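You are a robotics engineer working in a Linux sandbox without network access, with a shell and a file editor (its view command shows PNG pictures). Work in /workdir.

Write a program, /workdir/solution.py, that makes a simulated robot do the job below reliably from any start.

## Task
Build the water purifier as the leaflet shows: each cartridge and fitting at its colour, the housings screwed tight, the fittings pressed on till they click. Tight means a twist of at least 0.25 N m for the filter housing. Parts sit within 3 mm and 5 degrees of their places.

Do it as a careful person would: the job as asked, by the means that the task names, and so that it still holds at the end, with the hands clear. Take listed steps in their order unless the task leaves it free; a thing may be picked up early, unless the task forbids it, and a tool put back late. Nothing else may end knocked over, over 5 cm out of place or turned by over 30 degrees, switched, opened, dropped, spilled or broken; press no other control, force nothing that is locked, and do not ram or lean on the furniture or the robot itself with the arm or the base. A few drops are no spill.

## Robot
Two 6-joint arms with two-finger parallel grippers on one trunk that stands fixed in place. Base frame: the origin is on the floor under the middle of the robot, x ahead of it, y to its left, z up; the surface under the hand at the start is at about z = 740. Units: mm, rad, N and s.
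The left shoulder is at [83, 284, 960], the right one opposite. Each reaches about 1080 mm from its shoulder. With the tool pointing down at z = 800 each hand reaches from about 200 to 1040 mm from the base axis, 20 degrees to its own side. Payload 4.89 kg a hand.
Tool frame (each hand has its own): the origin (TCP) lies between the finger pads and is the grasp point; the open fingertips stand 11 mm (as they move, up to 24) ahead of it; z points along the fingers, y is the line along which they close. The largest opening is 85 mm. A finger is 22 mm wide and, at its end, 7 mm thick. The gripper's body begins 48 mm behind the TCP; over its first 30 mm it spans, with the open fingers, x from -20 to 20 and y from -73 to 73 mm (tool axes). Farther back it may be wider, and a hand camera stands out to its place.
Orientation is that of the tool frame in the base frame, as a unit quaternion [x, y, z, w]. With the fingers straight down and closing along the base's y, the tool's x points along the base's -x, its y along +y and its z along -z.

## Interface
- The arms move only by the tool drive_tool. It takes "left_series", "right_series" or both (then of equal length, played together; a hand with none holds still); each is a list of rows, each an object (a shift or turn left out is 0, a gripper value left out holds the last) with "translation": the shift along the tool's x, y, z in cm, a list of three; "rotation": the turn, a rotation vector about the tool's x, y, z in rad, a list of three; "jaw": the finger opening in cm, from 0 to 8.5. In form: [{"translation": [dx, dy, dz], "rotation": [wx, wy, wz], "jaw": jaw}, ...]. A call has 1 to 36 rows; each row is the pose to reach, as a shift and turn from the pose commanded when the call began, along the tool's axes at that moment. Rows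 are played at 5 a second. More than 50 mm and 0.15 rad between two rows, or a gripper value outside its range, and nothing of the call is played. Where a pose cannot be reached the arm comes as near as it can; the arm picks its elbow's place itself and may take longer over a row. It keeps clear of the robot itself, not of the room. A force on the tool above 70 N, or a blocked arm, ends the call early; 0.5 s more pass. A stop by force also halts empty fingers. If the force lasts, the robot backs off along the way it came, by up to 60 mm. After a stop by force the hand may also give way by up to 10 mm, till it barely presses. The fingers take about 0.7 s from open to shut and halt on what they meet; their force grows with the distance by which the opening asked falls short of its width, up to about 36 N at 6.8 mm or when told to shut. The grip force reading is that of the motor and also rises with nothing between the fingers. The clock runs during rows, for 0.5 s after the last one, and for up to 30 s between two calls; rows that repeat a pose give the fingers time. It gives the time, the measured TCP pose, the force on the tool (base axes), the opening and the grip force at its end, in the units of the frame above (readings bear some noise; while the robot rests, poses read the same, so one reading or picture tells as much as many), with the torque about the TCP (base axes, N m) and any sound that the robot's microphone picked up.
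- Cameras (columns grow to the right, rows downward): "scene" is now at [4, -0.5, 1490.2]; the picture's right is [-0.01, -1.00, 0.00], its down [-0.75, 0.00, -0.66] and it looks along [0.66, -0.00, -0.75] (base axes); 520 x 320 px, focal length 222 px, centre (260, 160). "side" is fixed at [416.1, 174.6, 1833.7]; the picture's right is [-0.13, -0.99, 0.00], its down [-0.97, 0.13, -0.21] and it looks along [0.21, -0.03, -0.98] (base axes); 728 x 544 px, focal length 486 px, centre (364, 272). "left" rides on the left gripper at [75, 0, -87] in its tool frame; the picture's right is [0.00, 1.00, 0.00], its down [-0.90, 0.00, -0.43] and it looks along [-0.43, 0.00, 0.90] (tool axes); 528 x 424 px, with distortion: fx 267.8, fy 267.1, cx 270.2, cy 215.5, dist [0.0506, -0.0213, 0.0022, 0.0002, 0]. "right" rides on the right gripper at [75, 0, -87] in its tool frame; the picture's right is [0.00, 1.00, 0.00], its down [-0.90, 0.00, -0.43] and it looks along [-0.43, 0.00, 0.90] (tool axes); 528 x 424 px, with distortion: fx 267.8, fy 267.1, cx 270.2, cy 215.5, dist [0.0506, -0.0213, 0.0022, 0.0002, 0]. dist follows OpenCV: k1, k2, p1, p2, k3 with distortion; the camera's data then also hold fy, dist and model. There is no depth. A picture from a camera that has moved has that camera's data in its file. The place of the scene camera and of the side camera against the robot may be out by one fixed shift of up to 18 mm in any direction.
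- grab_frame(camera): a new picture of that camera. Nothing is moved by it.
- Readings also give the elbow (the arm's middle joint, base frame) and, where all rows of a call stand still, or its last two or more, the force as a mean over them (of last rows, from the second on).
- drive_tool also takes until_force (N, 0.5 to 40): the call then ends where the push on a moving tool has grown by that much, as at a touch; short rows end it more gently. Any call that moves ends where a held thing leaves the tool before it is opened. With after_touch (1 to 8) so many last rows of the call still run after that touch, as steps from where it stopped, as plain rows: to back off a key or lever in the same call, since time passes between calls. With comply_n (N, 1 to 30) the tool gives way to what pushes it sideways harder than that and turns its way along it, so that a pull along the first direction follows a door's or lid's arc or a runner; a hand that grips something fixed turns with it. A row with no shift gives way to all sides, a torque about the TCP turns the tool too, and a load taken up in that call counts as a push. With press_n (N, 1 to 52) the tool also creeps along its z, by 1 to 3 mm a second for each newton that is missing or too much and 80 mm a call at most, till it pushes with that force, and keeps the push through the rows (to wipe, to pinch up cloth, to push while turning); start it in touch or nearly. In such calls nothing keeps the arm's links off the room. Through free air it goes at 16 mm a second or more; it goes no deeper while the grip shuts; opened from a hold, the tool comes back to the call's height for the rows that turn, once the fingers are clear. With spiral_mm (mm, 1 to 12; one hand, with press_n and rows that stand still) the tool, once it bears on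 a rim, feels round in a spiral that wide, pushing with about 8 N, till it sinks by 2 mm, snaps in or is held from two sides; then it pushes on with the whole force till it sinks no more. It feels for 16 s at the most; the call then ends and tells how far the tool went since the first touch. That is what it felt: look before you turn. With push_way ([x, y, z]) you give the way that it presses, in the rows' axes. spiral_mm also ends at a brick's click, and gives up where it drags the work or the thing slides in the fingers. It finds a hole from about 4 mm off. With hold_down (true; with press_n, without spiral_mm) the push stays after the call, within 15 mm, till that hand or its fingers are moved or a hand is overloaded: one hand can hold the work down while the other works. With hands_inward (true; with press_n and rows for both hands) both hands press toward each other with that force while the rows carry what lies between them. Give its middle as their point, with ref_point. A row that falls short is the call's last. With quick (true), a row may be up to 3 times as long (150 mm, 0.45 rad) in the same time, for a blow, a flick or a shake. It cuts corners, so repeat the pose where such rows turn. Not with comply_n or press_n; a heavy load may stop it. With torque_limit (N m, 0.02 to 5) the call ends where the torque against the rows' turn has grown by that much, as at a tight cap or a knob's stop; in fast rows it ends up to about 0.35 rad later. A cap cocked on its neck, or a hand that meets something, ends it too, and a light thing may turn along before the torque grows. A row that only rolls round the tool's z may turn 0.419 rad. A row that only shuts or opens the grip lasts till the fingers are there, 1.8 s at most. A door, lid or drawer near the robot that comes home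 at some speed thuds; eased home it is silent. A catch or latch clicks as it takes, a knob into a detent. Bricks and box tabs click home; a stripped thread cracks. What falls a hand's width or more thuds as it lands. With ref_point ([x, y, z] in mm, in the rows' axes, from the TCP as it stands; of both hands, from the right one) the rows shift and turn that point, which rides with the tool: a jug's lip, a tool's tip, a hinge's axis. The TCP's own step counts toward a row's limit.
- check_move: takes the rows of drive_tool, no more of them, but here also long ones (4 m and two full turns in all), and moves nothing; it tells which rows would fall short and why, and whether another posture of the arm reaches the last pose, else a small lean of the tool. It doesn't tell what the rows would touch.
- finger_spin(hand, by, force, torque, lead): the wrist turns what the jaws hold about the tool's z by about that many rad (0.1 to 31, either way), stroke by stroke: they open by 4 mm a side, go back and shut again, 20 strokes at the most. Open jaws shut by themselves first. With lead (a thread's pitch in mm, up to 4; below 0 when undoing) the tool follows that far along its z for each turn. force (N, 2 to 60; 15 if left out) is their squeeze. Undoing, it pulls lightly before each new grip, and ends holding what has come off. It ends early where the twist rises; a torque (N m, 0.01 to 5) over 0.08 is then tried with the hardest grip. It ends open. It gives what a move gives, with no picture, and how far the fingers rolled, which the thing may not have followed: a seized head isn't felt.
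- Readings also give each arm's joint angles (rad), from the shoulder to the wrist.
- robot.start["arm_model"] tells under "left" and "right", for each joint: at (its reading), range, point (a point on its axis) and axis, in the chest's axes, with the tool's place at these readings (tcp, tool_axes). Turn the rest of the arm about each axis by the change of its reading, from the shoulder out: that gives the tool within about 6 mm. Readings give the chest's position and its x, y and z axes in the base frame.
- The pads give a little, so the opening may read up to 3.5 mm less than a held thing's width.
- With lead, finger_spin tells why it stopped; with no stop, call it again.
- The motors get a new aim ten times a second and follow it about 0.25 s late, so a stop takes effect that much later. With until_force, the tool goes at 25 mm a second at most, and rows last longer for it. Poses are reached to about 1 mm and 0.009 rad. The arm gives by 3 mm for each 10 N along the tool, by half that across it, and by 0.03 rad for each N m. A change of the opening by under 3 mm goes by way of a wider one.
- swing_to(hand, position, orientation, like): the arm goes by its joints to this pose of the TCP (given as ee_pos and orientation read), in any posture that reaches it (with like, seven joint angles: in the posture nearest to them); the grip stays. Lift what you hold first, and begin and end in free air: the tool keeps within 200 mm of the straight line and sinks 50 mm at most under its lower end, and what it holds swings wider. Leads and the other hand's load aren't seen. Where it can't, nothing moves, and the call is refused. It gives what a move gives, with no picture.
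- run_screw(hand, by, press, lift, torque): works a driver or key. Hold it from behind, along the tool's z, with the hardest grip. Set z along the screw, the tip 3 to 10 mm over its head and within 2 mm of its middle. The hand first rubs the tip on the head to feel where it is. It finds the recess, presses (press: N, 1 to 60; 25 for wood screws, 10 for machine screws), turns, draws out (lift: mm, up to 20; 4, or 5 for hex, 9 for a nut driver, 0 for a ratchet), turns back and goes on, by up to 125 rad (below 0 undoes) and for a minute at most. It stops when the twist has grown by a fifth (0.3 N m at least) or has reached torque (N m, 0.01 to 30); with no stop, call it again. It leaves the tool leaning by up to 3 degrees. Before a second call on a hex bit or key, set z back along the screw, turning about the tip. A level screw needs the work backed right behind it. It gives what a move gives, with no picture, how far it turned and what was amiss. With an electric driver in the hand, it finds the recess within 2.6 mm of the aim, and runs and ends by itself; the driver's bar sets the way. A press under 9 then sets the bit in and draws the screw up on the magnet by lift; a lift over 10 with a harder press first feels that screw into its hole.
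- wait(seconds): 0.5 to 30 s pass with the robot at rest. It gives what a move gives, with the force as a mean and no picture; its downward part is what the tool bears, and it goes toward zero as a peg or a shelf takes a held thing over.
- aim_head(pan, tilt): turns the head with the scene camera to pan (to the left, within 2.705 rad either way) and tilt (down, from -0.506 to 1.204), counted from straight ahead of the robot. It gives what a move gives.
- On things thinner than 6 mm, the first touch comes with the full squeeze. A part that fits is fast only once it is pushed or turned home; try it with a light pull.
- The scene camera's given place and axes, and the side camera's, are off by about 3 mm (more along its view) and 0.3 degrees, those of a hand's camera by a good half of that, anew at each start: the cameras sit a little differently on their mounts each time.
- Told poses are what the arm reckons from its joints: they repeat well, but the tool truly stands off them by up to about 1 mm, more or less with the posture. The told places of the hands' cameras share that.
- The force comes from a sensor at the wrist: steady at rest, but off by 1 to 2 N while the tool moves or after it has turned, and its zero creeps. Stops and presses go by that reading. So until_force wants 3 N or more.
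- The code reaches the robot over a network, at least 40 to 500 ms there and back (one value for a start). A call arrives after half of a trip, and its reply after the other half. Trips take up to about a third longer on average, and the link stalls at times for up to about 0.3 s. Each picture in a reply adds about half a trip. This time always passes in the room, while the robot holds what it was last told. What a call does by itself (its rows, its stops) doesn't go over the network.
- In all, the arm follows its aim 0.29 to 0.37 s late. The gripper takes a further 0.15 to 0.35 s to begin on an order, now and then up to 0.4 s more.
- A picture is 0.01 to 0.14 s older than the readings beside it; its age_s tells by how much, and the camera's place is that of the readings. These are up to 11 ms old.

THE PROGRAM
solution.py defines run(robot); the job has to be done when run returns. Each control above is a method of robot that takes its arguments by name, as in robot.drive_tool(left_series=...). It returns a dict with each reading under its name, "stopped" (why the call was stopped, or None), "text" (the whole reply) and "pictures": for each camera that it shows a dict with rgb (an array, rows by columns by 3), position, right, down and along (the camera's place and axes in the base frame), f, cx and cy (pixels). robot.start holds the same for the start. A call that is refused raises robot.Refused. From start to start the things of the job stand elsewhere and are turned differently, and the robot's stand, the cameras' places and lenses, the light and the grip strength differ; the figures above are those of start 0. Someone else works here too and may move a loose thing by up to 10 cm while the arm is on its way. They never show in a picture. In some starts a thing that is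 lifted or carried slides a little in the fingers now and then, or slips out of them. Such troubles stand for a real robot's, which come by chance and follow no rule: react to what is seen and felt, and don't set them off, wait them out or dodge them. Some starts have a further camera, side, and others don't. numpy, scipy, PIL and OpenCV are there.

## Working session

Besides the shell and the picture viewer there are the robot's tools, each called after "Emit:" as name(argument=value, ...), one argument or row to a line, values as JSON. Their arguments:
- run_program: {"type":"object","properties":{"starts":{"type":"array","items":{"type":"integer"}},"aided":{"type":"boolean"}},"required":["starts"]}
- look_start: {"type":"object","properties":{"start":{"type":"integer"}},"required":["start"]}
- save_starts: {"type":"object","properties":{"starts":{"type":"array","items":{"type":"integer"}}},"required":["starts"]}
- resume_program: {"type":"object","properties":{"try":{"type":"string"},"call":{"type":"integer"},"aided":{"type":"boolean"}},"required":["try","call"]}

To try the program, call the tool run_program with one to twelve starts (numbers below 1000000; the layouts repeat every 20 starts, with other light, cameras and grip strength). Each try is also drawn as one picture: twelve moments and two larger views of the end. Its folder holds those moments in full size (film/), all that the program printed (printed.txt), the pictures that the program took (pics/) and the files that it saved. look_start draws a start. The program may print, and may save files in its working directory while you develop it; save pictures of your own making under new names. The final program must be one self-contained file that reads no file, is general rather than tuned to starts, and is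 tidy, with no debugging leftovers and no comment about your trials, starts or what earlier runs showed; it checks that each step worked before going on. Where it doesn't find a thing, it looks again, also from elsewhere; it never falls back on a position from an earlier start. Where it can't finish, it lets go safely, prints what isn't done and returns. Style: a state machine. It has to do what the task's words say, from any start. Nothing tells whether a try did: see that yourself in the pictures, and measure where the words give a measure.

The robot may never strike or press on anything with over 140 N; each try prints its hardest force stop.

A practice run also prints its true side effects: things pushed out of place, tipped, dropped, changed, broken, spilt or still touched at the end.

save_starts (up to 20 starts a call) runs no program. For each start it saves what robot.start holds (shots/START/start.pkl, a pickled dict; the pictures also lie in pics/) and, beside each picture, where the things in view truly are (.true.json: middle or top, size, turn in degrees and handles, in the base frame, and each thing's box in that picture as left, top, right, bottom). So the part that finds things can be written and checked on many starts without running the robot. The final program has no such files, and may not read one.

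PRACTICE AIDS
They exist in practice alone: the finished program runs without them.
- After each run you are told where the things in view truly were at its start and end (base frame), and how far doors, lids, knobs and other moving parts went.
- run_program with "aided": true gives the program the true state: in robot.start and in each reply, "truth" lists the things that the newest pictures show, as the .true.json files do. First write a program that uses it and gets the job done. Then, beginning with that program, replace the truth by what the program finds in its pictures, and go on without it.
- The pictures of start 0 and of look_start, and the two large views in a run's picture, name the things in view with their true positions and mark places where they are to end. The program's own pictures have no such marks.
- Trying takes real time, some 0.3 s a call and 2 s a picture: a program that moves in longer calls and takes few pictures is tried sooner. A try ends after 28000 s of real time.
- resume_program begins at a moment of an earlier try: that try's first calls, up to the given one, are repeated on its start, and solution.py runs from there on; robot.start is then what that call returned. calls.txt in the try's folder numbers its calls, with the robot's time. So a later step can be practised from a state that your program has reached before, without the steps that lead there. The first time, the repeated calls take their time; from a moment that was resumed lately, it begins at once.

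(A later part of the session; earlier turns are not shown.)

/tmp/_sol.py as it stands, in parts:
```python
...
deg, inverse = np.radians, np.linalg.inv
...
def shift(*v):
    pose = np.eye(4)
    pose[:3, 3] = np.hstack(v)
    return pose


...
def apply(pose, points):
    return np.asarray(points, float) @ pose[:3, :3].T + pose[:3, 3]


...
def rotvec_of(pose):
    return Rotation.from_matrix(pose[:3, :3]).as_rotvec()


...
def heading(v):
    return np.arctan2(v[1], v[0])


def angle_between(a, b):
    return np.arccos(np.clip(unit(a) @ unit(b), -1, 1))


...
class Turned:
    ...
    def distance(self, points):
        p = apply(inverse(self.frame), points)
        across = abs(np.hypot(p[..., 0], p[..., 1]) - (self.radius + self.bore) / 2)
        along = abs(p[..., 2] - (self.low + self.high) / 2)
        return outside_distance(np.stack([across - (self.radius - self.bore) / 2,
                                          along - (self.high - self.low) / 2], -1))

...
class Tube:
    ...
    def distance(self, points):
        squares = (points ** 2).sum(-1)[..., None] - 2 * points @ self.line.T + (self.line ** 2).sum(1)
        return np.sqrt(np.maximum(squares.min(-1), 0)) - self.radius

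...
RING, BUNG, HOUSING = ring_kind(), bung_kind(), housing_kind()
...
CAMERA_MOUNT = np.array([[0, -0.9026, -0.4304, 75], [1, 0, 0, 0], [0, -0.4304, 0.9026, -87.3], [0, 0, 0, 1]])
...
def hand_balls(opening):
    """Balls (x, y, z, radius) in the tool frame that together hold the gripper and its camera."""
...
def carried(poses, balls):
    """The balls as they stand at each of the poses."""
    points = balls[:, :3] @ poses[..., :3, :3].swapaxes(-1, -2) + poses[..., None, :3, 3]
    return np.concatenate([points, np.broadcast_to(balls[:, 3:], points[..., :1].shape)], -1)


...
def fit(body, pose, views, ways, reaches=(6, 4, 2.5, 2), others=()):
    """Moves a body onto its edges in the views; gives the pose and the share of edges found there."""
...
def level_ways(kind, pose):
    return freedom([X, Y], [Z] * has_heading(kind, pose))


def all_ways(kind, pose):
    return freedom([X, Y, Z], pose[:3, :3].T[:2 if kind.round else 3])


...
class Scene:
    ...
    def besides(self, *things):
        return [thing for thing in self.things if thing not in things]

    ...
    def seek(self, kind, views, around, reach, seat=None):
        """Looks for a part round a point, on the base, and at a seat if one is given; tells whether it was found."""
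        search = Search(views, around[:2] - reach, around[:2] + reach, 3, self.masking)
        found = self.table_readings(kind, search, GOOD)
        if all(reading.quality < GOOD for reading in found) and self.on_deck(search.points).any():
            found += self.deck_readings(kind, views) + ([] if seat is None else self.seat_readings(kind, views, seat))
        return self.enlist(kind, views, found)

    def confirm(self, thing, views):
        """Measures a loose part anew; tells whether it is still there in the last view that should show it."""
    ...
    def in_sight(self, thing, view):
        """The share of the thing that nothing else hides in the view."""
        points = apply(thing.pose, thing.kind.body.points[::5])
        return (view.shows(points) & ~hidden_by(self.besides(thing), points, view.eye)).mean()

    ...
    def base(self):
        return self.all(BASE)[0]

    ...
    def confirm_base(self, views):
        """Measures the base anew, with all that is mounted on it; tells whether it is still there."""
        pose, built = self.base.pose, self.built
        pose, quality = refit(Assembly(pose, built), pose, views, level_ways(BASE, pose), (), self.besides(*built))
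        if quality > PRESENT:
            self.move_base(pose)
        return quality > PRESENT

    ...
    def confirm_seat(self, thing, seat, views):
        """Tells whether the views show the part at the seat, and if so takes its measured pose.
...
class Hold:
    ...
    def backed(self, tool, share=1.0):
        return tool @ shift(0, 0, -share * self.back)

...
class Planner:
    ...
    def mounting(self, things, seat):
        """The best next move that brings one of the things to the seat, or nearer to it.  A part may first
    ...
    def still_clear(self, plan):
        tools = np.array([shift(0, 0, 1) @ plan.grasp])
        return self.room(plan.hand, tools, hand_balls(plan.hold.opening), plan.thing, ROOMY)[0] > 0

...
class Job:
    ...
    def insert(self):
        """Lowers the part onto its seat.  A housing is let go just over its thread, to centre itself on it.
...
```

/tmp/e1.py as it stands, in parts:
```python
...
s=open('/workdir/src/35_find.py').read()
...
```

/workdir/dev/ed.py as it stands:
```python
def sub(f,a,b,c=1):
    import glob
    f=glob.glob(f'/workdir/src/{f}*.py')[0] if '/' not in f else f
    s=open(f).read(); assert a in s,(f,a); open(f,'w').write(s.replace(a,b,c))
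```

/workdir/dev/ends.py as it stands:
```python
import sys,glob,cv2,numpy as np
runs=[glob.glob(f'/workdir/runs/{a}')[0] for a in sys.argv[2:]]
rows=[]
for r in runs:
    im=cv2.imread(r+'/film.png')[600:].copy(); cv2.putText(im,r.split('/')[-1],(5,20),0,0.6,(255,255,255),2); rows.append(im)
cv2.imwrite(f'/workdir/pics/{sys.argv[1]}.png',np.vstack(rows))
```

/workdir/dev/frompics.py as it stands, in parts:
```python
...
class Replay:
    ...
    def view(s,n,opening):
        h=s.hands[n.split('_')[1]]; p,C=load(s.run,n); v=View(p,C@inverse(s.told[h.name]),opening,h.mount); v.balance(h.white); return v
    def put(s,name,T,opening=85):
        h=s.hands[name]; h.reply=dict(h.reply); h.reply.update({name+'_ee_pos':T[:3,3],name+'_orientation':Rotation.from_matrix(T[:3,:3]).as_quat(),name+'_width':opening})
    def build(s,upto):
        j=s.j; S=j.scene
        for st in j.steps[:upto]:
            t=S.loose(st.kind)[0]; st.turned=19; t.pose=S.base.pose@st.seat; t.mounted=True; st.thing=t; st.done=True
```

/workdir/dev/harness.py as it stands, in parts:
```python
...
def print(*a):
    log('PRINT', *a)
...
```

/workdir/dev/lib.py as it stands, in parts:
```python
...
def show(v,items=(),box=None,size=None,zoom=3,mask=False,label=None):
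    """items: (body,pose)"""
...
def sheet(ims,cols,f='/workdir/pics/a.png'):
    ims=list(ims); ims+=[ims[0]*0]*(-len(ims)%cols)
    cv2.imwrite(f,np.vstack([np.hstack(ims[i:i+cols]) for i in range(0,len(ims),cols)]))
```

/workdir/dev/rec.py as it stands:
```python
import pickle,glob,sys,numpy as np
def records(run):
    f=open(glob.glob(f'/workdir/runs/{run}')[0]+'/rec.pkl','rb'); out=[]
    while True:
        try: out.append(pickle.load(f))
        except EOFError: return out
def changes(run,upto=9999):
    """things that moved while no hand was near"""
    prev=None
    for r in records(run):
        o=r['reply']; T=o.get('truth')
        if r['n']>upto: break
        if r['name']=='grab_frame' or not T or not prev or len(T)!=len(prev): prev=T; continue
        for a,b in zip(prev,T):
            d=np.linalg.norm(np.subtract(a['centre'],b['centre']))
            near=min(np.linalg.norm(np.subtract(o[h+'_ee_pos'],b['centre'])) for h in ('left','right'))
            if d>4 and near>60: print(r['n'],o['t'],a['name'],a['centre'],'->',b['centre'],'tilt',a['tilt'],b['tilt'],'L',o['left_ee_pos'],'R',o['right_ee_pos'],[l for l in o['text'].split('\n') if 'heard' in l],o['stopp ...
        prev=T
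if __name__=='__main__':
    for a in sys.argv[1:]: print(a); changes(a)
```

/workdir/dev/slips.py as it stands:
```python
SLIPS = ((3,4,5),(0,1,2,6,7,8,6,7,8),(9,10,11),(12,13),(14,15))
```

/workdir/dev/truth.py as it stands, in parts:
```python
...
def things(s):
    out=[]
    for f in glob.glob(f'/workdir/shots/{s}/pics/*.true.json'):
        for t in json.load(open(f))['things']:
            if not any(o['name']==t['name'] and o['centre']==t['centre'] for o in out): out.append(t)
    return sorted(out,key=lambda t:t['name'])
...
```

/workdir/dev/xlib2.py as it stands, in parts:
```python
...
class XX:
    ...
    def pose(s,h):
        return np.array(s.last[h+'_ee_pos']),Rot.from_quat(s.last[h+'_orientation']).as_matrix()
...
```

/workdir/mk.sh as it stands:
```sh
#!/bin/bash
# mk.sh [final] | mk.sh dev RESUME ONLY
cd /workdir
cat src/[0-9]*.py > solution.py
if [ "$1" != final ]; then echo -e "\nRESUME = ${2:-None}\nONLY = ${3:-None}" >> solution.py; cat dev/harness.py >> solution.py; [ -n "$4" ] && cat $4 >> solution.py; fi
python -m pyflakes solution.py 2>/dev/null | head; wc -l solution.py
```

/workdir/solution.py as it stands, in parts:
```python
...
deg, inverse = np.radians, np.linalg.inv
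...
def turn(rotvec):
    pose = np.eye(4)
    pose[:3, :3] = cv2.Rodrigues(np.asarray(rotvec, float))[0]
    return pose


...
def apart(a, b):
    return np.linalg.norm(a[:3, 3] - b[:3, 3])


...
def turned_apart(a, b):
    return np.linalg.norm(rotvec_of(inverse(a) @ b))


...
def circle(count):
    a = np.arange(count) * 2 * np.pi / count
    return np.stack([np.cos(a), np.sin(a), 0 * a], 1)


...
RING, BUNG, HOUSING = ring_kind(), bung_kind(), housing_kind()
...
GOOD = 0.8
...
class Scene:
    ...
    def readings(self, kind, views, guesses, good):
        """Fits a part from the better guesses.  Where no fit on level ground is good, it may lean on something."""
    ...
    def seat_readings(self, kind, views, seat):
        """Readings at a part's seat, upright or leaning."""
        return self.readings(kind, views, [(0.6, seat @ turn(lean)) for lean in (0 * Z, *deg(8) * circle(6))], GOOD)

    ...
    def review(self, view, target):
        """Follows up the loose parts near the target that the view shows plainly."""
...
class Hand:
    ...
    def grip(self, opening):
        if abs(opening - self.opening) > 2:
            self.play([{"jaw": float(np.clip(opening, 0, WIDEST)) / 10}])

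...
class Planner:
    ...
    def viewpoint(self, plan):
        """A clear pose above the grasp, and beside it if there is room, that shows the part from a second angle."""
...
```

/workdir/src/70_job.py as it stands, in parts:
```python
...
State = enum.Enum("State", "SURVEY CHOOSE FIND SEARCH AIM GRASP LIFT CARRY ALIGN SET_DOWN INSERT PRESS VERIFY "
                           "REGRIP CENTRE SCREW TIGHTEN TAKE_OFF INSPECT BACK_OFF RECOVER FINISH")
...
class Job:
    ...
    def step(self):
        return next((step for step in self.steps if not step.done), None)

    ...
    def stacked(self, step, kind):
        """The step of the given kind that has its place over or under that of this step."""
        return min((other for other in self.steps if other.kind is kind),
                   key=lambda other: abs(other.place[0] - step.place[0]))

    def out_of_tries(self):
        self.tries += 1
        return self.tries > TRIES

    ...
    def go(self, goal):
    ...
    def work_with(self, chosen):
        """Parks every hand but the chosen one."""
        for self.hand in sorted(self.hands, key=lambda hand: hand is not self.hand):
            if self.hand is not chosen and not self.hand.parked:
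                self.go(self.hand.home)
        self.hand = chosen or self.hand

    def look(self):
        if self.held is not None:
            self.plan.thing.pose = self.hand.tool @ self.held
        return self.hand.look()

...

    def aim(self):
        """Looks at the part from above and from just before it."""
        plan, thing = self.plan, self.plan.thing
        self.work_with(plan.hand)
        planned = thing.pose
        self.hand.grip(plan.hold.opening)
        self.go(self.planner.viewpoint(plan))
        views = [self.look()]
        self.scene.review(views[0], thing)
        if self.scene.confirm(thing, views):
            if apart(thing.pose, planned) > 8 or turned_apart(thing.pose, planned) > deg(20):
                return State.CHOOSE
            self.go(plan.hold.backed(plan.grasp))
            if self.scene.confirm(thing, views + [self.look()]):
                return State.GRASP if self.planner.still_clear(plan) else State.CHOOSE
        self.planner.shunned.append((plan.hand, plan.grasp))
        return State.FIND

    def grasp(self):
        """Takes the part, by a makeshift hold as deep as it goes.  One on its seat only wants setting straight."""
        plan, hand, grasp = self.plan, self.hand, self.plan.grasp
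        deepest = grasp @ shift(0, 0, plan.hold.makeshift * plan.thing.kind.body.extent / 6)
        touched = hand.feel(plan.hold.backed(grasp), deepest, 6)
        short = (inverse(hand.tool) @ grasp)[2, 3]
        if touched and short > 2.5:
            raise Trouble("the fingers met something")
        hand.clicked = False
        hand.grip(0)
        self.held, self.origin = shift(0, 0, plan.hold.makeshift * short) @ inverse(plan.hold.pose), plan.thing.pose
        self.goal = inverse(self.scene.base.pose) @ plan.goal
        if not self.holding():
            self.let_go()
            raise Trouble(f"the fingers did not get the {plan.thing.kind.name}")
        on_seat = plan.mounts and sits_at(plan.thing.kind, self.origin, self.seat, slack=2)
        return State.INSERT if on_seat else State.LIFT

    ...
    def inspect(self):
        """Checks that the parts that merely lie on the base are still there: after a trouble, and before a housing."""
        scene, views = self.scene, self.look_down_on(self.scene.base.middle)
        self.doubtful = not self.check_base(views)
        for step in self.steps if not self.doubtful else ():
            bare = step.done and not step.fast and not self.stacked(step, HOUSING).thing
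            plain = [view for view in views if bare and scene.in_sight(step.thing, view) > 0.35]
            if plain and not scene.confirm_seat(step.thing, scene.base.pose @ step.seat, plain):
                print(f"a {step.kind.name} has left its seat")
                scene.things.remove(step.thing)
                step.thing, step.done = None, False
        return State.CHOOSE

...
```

View /workdir/pics/r313.png

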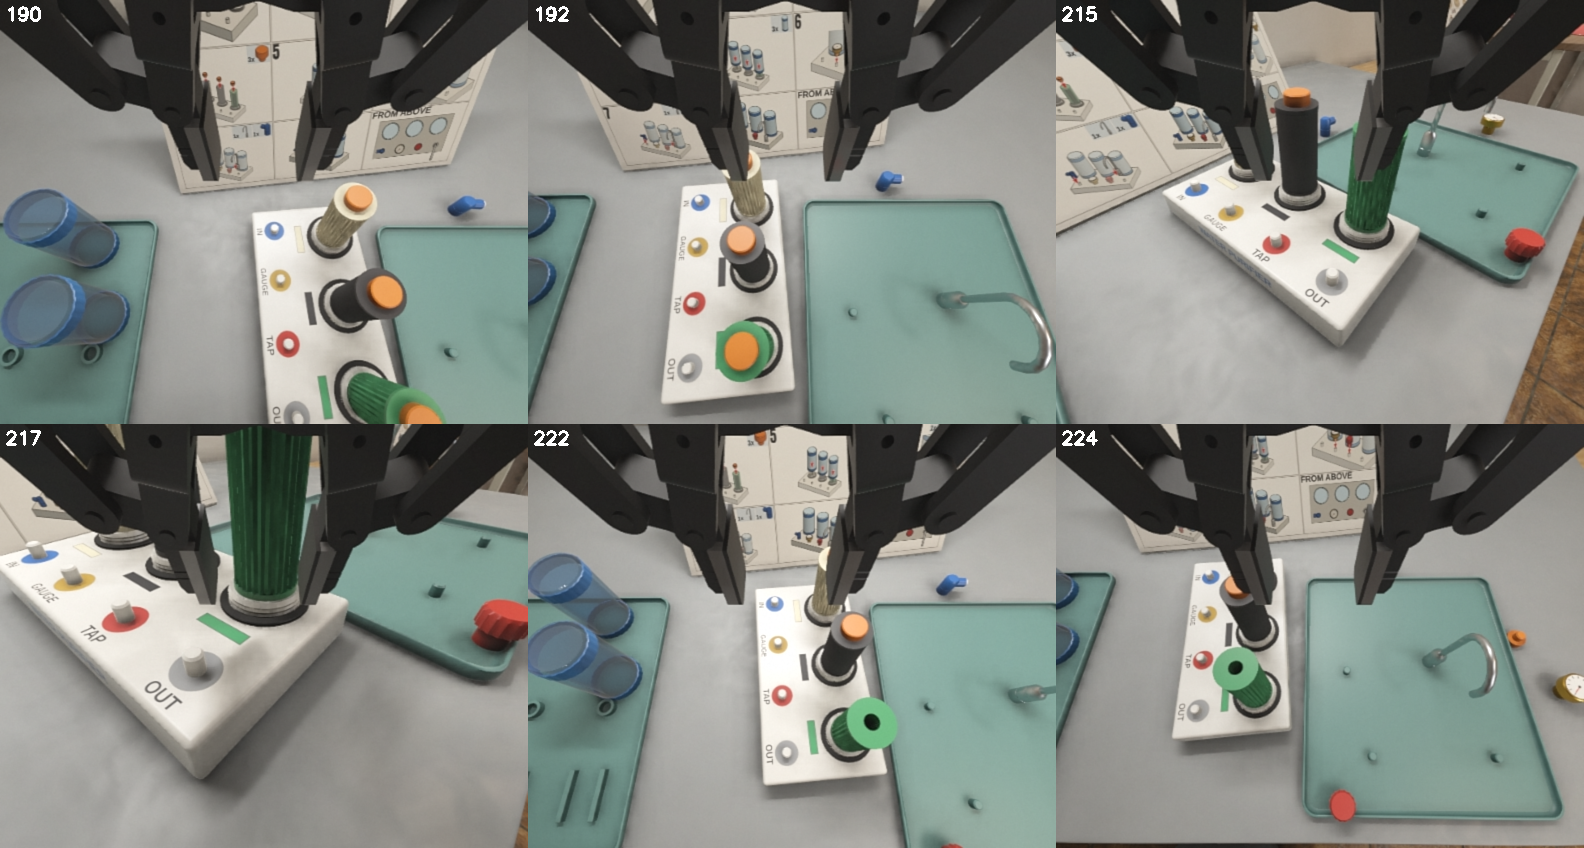

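```bash
cd /workdir; cat > /tmp/a313.py <<'E'
import sys; sys.path.insert(0,'/workdir/dev')
from frompics import *
R=Replay('049_start313'); j=R.j; S=j.scene; R.build(9)
print('base',S.base.pose[:3,3],np.degrees(heading(S.base.pose[:,0])))
for h in j.hands: print('mount', h.mount[:3, 3] - CAMERA_MOUNT[:3, 3], np.degrees(rotvec_of(inverse(CAMERA_MOUNT) @ h.mount)), 'told',R.told[h.name][:3,3]-CAMERA_MOUNT[:3,3],np.degrees(rotvec_of(inverse(CAMERA_MOUNT) @ R.told[h.name])))
vs=[R.view(n,35.5) for n in('190_right','192_right')]
print(S.confirm_base(vs),S.base.pose[:3,3],np.degrees(heading(S.base.pose[:,0])))
ims=[]
for st in j.steps[:9]:
    seat=S.base.pose@st.seat; k=st.kind
    plain=[v for v in vs if S.in_sight(st.thing,v)>.35]
    P,q=fit(k.body,seat,plain,level_ways(k,seat),(4,2.5,2),S.besides(st.thing))
    P1,q1=fit(k.body,P,plain,level_ways(k,seat),(9,6,4,2.5,2),S.besides(st.thing))
    P2,q2=fit(k.body,P,plain,all_ways(k,seat),(9,6,4,2.5,2),S.besides(st.thing))
    print(k.name,[round(S.in_sight(st.thing,v),2) for v in vs],(P-seat)[:3,3],round(q,2),'|',(P1-seat)[:3,3],round(q1,2),'|',(P2-seat)[:3,3],round(np.degrees(angle_between(P2[:3,2],Z)),1),round(q2,2),S.confirm_seat(st.thing,seat,plain))
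    if k is RING: ims+=[show(v,[(k.body,P)],size=330) for v in vs]
sheet(ims,3)
E
python /tmp/a313.py
```

```text
State.CHOOSE
base [ 562.97 -173.91  740.  ] -175.17600952948786
mount [ 0.84  0.09 -1.09] [-0.02  0.05 -0.06] told [ 1.  -0.4 -0.3] [ 0.01 -0.07 -0.05]
mount [-1.47  0.05  3.81] [-0.09  0.06 -0.12] told [ 0.8 -0.4  0.8] [ 0.07 -0.09 -0.05]
True [ 563.59 -174.33  740.  ] -175.08786349842504
sealing ring [np.float64(0.5), np.float64(0.38)] [-0.27  0.2   0.  ] 0.91 | [-0.27  0.2   0.  ] 0.91 | [-0.59  0.28 -0.04] 2.9 0.91 True
sealing ring [np.float64(0.58), np.float64(0.58)] [0.48 0.13 0.  ] 0.91 | [0.48 0.13 0.  ] 0.91 | [ 0.29  0.6  -0.5 ] 5.8 0.94 True
sealing ring [np.float64(0.46), np.float64(0.54)] [-0.03  0.35  0.  ] 0.88 | [-0.03  0.35  0.  ] 0.88 | [0.04 0.99 4.95] 10.1 0.97 True
sediment cartridge [np.float64(1.0), np.float64(0.62)] [ 0.31 -0.02  0.  ] 0.83 | [ 0.31 -0.02  0.  ] 0.83 | [ 0.33 -0.25  0.37] 0.9 0.85 True
carbon cartridge [np.float64(1.0), np.float64(1.0)] [ 0.32 -0.29  0.  ] 0.84 | [ 0.32 -0.29  0.  ] 0.84 | [ 0.33 -0.42  0.19] 0.2 0.85 True
membrane cartridge [np.float64(0.62), np.float64(0.88)] [-0.34  0.25  0.  ] 0.89 | [-0.34  0.26  0.  ] 0.89 | [-0.2   0.38  1.04] 0.2 0.91 True
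top bung [np.float64(0.67), np.float64(0.0)] [ 0.29 -0.43  0.  ] 0.85 | [ 0.3  -0.43  0.  ] 0.85 | [ 1.6  -1.45 -2.9 ] 1.5 0.87 True
top bung [np.float64(0.67), np.float64(0.67)] [ 0.09 -0.68  0.  ] 0.87 | [ 0.09 -0.68  0.  ] 0.87 | [ 0.57 -0.8   0.58] 2.6 0.89 True
top bung [np.float64(0.17), np.float64(0.67)] [-0.42  0.05  0.  ] 0.96 | [-0.42  0.05  0.  ] 0.96 | [-0.35  0.19  4.06] 2.8 0.99 True
```

View /workdir/pics/a.png

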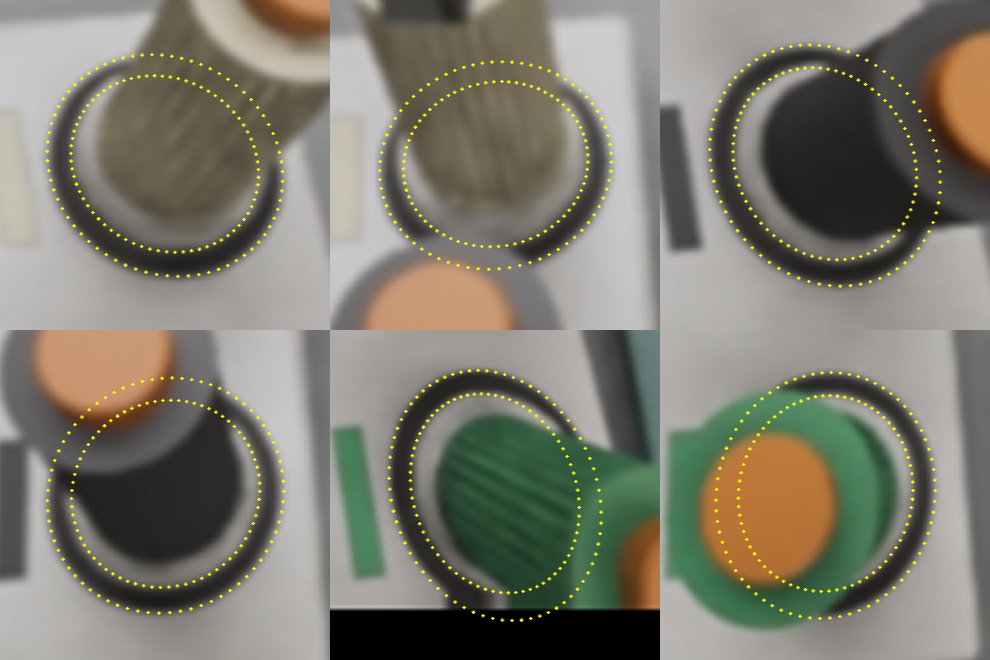

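```bash
cd /workdir; cat > /tmp/b313.py <<'E'
import sys; sys.path.insert(0,'/workdir/dev')
from frompics import *
R=Replay('049_start313'); j=R.j; S=j.scene; R.build(9)
vs=[R.view(n,35.5) for n in('210_right','212_right')]; S.confirm_base(vs)
ring=j.steps[2].thing; S.things.remove(ring); j.steps[2].done=False
print(S.seek(RING,vs,S.base.middle,320,j.seat)); ring=S.things[-1]; print((ring.pose-j.seat)[:3,3],np.degrees(angle_between(ring.pose[:3,2],Z)))
for a,b in (('215_right','217_right'),('324_right','326_right')):
  v=[R.view(n,71) for n in(a,b)]; T=v[1].tool; print(T,np.degrees(angle_between(-T[:3,2],Z)))
  for d in (0,10,20,30,40,50):
    Td=T@shift(0,0,d); B=carried(Td,hand_balls(71))
    o=[]
    for st in (j.steps[5],j.steps[8]):
        g=st.thing.distance(B[:,:3],100)-B[:,3]; o.append((round(g.min(),1),hand_balls(71)[g.argmin()]))
    print(d,o,'bung in tool',apply(inverse(Td),j.steps[8].thing.middle+7*Z),'ring',apply(inverse(Td),j.seat[:3,3]))
E
python /tmp/b313.py; awk '$1>=192 && $1<=204' runs/049_start313/calls.txt | tr '\n' ';'; grep -c grab runs/049_start313/calls.txt; python - <<'E'
import glob,os
P=sorted(os.path.basename(f)[:-4] for f in glob.glob('/workdir/runs/049_start313/pics/*.png') if not os.path.basename(f).startswith('000'))
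L=open('/workdir/runs/049_start313/calls.txt').read().split('\n'); G=[i for i,l in enumerate(L) if 'grab' in l]
for n in('217_right','326_right'):
    i=G[P.index(n)]; print(n,L[i-3:i+7])
E
```

```text
State.CHOOSE
True
[0.21 1.03 0.  ] 7.999999999999981
[[  -0.64    0.71    0.3   449.93]
 [   0.64    0.71   -0.3  -173.19]
 [  -0.42    0.     -0.91  825.22]
 [   0.      0.      0.      1.  ]] 24.88218675654013
0 [(np.float64(27.8), array([ -7.5 , -39.  ,  12.68,   3.5 ])), (np.float64(45.9), array([   0.,    0., -105.,   44.]))] bung in tool [-68.69  -4.56 -29.86] ring [-22.75  -4.78  69.21]
10 [(np.float64(24.7), array([ -7.5 , -39.  ,  12.68,   3.5 ])), (np.float64(38.6), array([   0.,    0., -105.,   44.]))] bung in tool [-68.69  -4.56 -39.86] ring [-22.75  -4.78  59.21]
20 [(np.float64(21.9), array([ -7.5 , -39.  ,  12.68,   3.5 ])), (np.float64(31.2), array([ -40.,   -8., -105.,   20.]))] bung in tool [-68.69  -4.56 -49.86] ring [-22.75  -4.78  49.21]
30 [(np.float64(19.3), array([ -7.5 , -39.  ,  12.68,   3.5 ])), (np.float64(22.1), array([ -40.,   -8., -105.,   20.]))] bung in tool [-68.69  -4.56 -59.86] ring [-22.75  -4.78  39.21]
40 [(np.float64(13.9), array([ -40.,   -8., -105.,   20.])), (np.float64(13.6), array([ -40.,   -8., -105.,   20.]))] bung in tool [-68.69  -4.56 -69.86] ring [-22.75  -4.78  29.21]
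50 [(np.float64(4.4), array([ -40.,   -8., -105.,   20.])), (np.float64(6.1), array([ -40.,   -8., -105.,   20.]))] bung in tool [-68.69  -4.56 -79.86] ring [-22.75  -4.78  19.21]
[[  -0.64    0.71    0.3   449.72]
 [   0.64    0.71   -0.3  -174.89]
 [  -0.42   -0.     -0.91  825.51]
 [   0.      0.      0.      1.  ]] 24.875340668452626
0 [(np.float64(27.9), array([ -7.5 , -39.  ,  12.68,   3.5 ])), (np.float64(45.0), array([   0.,    0., -105.,   44.]))] bung in tool [-67.61  -3.39 -30.04] ring [-21.67  -3.25  69.03]
10 [(np.float64(25.0), array([ -7.5 , -39.  ,  12.68,   3.5 ])), (np.float64(37.7), array([   0.,    0., -105.,   44.]))] bung in tool [-67.61  -3.39 -40.04] ring [-21.67  -3.25  59.03]
20 [(np.float64(22.3), array([ -7.5 , -39.  ,  12.68,   3.5 ])), (np.float64(30.7), array([ -40.,   -8., -105.,   20.]))] bung in tool [-67.61  -3.39 -50.04] ring [-21.67  -3.25  49.03]
30 [(np.float64(19.6), array([   0.,    0., -105.,   44.])), (np.float64(21.6), array([ -40.,   -8., -105.,   20.]))] bung in tool [-67.61  -3.39 -60.04] ring [-21.67  -3.25  39.03]
40 [(np.float64(13.3), array([   0.,    0., -105.,   44.])), (np.float64(12.9), array([ -40.,   -8., -105.,   20.]))] bung in tool [-67.61  -3.39 -70.04] ring [-21.67  -3.25  29.03]
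50 [(np.float64(3.9), array([ -40.,   -8., -105.,   20.])), (np.float64(5.3), array([ -40.,   -8., -105.,   20.]))] bung in tool [-67.61  -3.39 -80.04] ring [-21.67  -3.25  19.03]
192 444.0 s drive_tool;193 444.3 s grab_frame;194 446.5 s drive_tool;195 446.9 s grab_frame;196 452.8 s drive_tool;197 456.1 s drive_tool;198 456.4 s grab_frame;199 456.9 s grab_frame;200 459.7 s drive_tool;201 460.0 s grab_frame;202 460.4 s grab_frame;203 463.2 s drive_tool;204 463.5 s grab_frame;191
217_right ['182 426.0 s drive_tool', '183 426.3 s grab_frame', '184 428.5 s drive_tool', '185 428.8 s grab_frame', '186 431.8 s drive_tool', '187 433.7 s wait', '188 436.8 s drive_tool', '189 437.2 s grab_frame', '190 439.3 s drive_tool', '191 439.6 s grab_frame']
326_right ['283 653.5 s drive_tool', '284 653.8 s grab_frame', '285 656.3 s drive_tool', '286 656.5 s grab_frame', '287 659.7 s drive_tool', '288 661.5 s wait', '289 665.3 s drive_tool', '290 665.6 s grab_frame', '291 667.8 s drive_tool', '292 668.1 s grab_frame']
```

```bash
cd /workdir; cat > /tmp/c313.py <<'E'
import sys; sys.path.insert(0,'/workdir/dev')
from frompics import *
R=Replay('049_start313'); j=R.j; S=j.scene; R.build(9)
vs=[R.view(n,35.5) for n in('210_right','212_right')]; S.confirm_base(vs)
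ring=j.steps[2].thing; S.things.remove(ring); j.steps[2].done=False
S.seek(RING,vs,S.base.middle,320,j.seat); ring=S.things[-1]
R.put('left',R.hands['left'].home); R.put('right',vs[-1].tool,35.5)
p=j.planner.mounting([ring],j.seat); print(p.cost,p.hand.name,p.mounts,p.hold.width,p.hold.makeshift,p.hold.back); print(p.hold.backed(p.grasp))
v=[R.view(n,p.hold.opening) for n in('215_right','217_right')]
for k in (1,2):
    print(S.confirm(ring,v[:k]),(ring.pose-j.seat)[:3,3],ring.pose[:3,2]); print(p.hold.backed(p.grasp))
print(j.planner.still_clear(p)); print(v[0].tool)
sheet([show(x,[(s.kind.body,s.thing.pose) for s in (j.steps[5],j.steps[8])],zoom=1.6) for x in v],2)
E
python /tmp/c313.py
```

```text
State.CHOOSE
33.654485854349915 right False 37.0 True 26.963540074990238
[[  -0.45    0.87    0.21  461.65]
 [   0.78    0.5    -0.37 -169.91]
 [  -0.42   -0.     -0.91  820.84]
 [   0.      0.      0.      1.  ]]
True [-0.14  1.57  3.99] [ 0.01 -0.14  0.99]
[[  -0.45    0.87    0.21  461.31]
 [   0.78    0.5    -0.37 -169.37]
 [  -0.42   -0.     -0.91  824.83]
 [   0.      0.      0.      1.  ]]
True [ 0.64 -0.87  0.  ] [0. 0. 1.]
[[   0.38   -0.91   -0.18  499.28]
 [  -0.75   -0.42    0.51 -261.23]
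 [  -0.53   -0.06   -0.84  814.48]
 [   0.      0.      0.      1.  ]]
False
[[  -0.64    0.71    0.3   452.51]
 [   0.64    0.71   -0.3  -113.73]
 [  -0.42    0.     -0.91  912.06]
 [   0.      0.      0.      1.  ]]
```

View /workdir/pics/a.png

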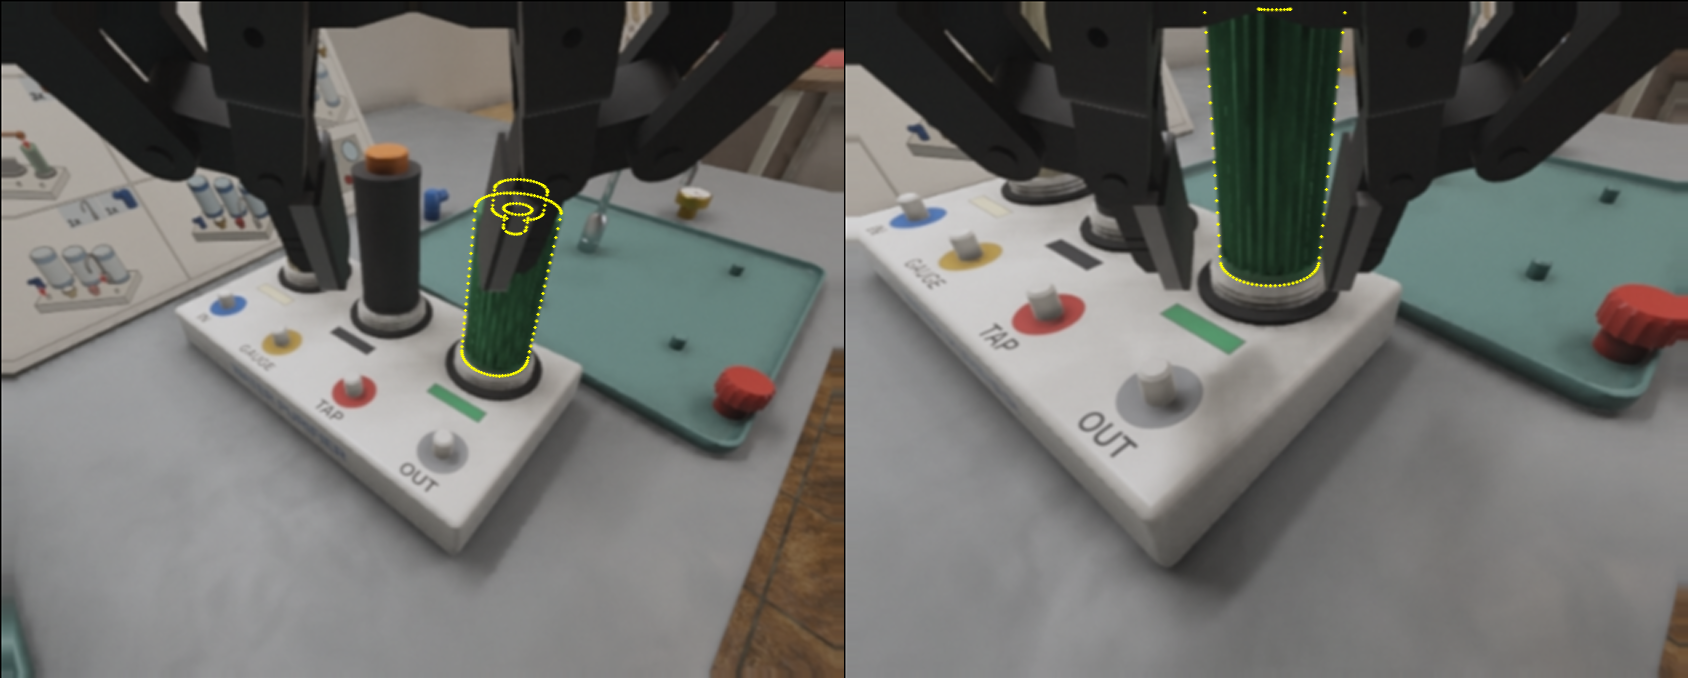

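```bash
cd /workdir; python - <<'E'
import sys; sys.path.insert(0,'dev')
from ed import sub
s=open('src/70_job.py').read()
a=s.index('    def aim(self):'); b=s.index('    def grasp(self):')
s=s[:a]+'''    def aim(self):
        """Looks at the part from above and from just before it; one that lies otherwise than thought is planned anew."""
        plan, thing, views = self.plan, self.plan.thing, []
        self.work_with(plan.hand)
        self.hand.grip(plan.hold.opening)
        for from_above in (True, False):
            self.go(self.planner.viewpoint(plan) if from_above else plan.hold.backed(plan.grasp))
            views, thought = views + [self.look()], thing.pose
            if from_above:
                self.scene.review(views[0], thing)
            if not self.scene.confirm(thing, views):
                self.planner.shunned.append((plan.hand, plan.grasp))
                return State.FIND
            if apart(thing.pose, thought) > 8 or turned_apart(thing.pose, thought) > deg(20):
                return State.CHOOSE
        return State.GRASP if self.planner.still_clear(plan) else State.CHOOSE

'''.replace("one that lies otherwise than thought is planned anew","plans anew where it lies otherwise than thought")+s[b:]
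open('src/70_job.py','w').write(s)
sub('70','''    def out_of_tries(self):''','''    def enclosed(self, step):
        """Tells whether a cartridge or a housing over the step's part keeps it at its place."""
        return any(other.thing and other.kind is not BUNG and np.linalg.norm((other.place - step.place)[:2]) < 10
                   for other in self.steps[self.steps.index(step) + 1:])

    def out_of_tries(self):''')
sub('70','''        for step in self.steps if not self.doubtful else ():
            bare = step.done and not step.fast and not self.stacked(step, HOUSING).thing''','''        for step in reversed(self.steps) if not self.doubtful else ():
            bare = step.done and not step.fast and not self.enclosed(step)''')
sub('35','''        """Readings at a part's seat, upright or leaning."""
        return self.readings(kind, views, [(0.6, seat @ turn(lean)) for lean in (0 * Z, *deg(8) * circle(6))], GOOD)''','''        """Readings at a part's seat: upright or, less likely, leaning."""
        leaning = [(0.6, seat @ turn(lean)) for lean in deg(8) * circle(6)]
        return self.readings(kind, views, [(0.75, seat), *leaning], GOOD)''')
E
./mk.sh final; python dev/lint.py; awk 'length>120' solution.py
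python - <<'E'
# how often did the second look of AIM move the part by much in the logged runs?
import sys,glob,re; sys.path.insert(0,'/workdir/dev')
from rec import *
from lib import *
for run in sorted(glob.glob('/workdir/runs/04[478]*')):
    R=records(os.path.basename(run)); out=[]
    for i,r in enumerate(R[:-1]):
        if 'snap' in r and r['snap']['state']=='aim' and R[i+1]['name']=='drive_tool' and 'until_force' in R[i+1]['args']:
            rows=[v for k,v in R[i+1]['args'].items() if 'series' in k][0]
            rot=np.degrees(np.linalg.norm(rows[-1]['rotation'])); side=10*np.linalg.norm(rows[-1]['translation'][:2])
            if rot>10 or side>6: out.append((r['n'],r['snap']['things'][r['snap']['target']][0],round(rot),round(side)))
    print(os.path.basename(run),out)
E
```

```text
2216 solution.py
undefined self top
ok
044_start220 []
044_start223 []
044_start224 []
044_start225 []
044_start227 []
044_start228 []
044_start229 []
044_start230 []
044_start231 []
044_start232 []
044_start239 []
044_start242 []
047_start305 []
048_start245 []
048_start246 []
048_start247 []
048_start248 []
048_start249 []
048_start250 []
048_start251 []
048_start252 []
```

```bash
cd /workdir; python - <<'E'
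import sys; sys.path.insert(0,'dev')
from ed import sub
sub('35','''        """Readings at a part's seat: upright or, less likely, leaning."""
        leaning = [(0.6, seat @ turn(lean)) for lean in deg(8) * circle(6)]
        return self.readings(kind, views, [(0.75, seat), *leaning], GOOD)''','''        """Readings at a part's seat, upright or leaning."""
        return self.readings(kind, views, [(0.6, seat @ turn(lean)) for lean in (0 * Z, *deg(8) * circle(6))], GOOD)''')
E
./mk.sh final; python dev/lint.py; awk 'length>120' solution.py; cp solution.py dev/final_v5.py; cd dev; python mock.py 24 | cut -c1-330; cd ..; ./mk.sh dev None None dev/slips.py; python dev/ends.py e1 049_start313 049_start319 049_start316
```

```text
2215 solution.py
undefined self top
ok
24 cpu11 t823 n282 riL4 riL4 riL4 caR0 caR0 caR0 buR4 buL4 buL5 hoL0 sL5 !!the housing bears 0.60 N m hoL0 sL5 !!the housing bears 0.60 N m hoL0 sL5 !!the housing bears 0.60 N m knL0 gaR1 spL1 elL2 {'survey': 20, 'choose': 10, 'aim': 154, 'grasp': 101, 'lift': 27, 'carry': 79, 'align': 42, 'insert': 106, 'verify': 23, 'inspect':
2330 solution.py
```

View /workdir/pics/e1.png

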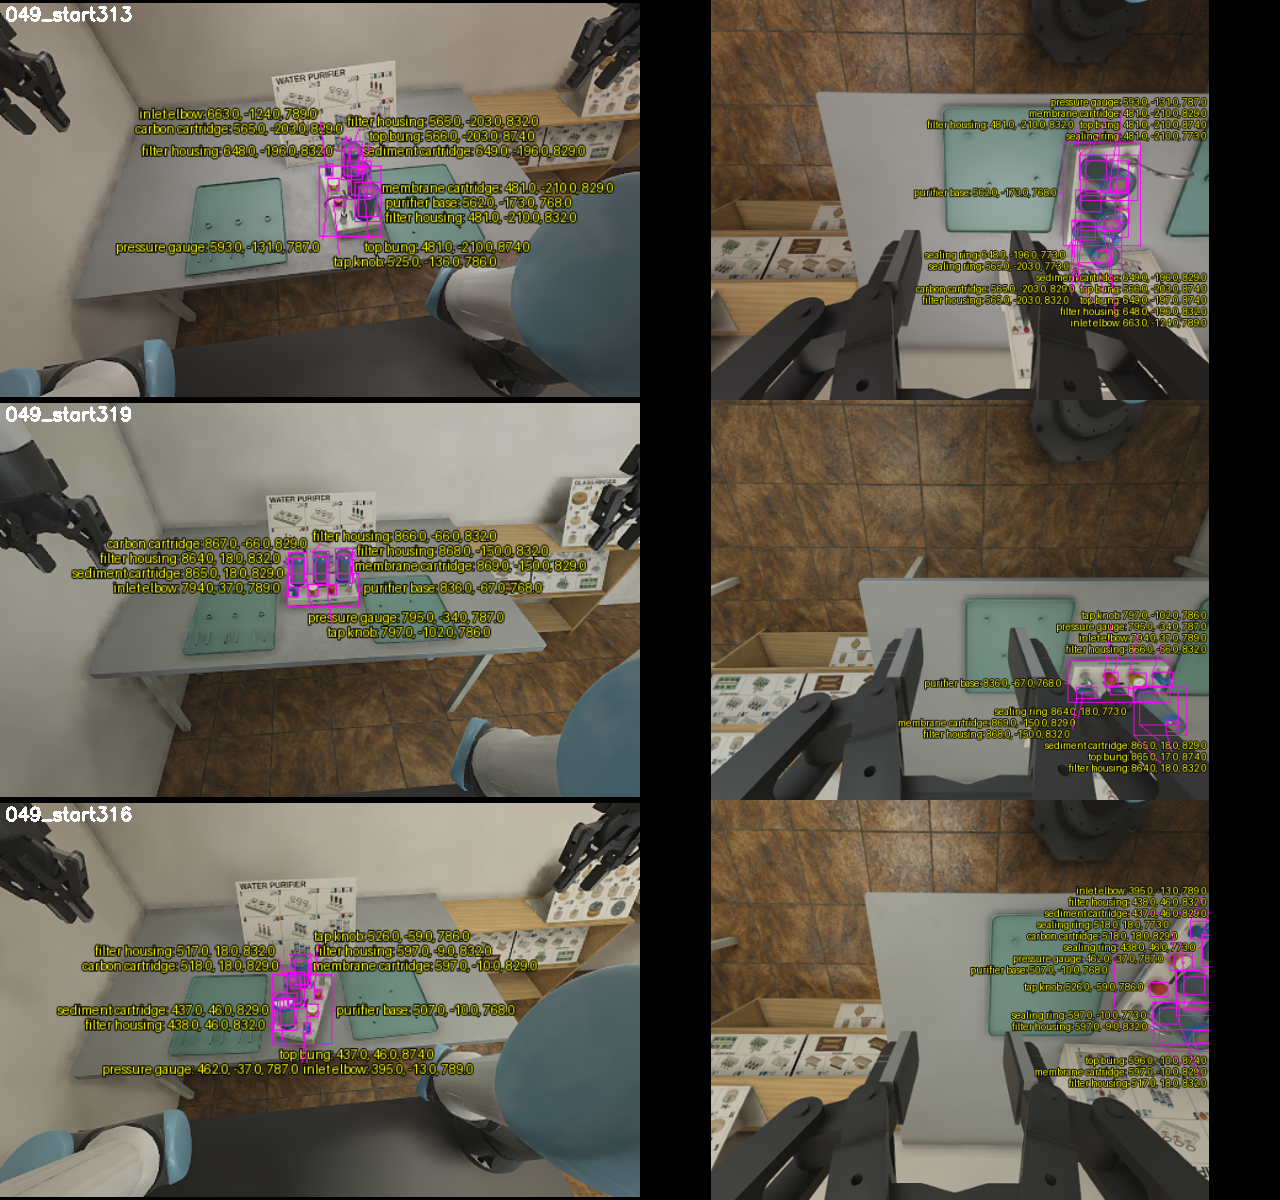

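```bash
cd /workdir && ls && cat mk.sh && tail -5 solution.py && cat dev/slips.py && ls -d runs/* 2>/dev/null | tail -5
```

```text
dev
mk.sh
pics
runs
shots
solution.py
src
start0
#!/bin/bash
# mk.sh [final] | mk.sh dev RESUME ONLY
cd /workdir
cat src/[0-9]*.py > solution.py
if [ "$1" != final ]; then echo -e "\nRESUME = ${2:-None}\nONLY = ${3:-None}" >> solution.py; cat dev/harness.py >> solution.py; [ -n "$4" ] && cat $4 >> solution.py; fi
python -m pyflakes solution.py 2>/dev/null | head; wc -l solution.py
        j.survey = survey; j.inspect = lambda: setattr(j, 'doubtful', False) or State.CHOOSE
    experiment(j, R) if 'experiment' in globals() else j.run()
    log(f'END t={R.t} real={time.time() - t0:.0f} left={[s.kind.name for s in j.steps if not s.done]}')
    _print(f'END t={R.t} left={[s.kind.name for s in j.steps if not s.done]}')
SLIPS = ((3,4,5),(0,1,2,6,7,8,6,7,8),(9,10,11),(12,13),(14,15))
SLIPS = ((3,4,5),(0,1,2,6,7,8,6,7,8),(9,10,11),(12,13),(14,15))
runs/049_start317
runs/049_start318
runs/049_start319
runs/049_start320
runs/049_start325
```

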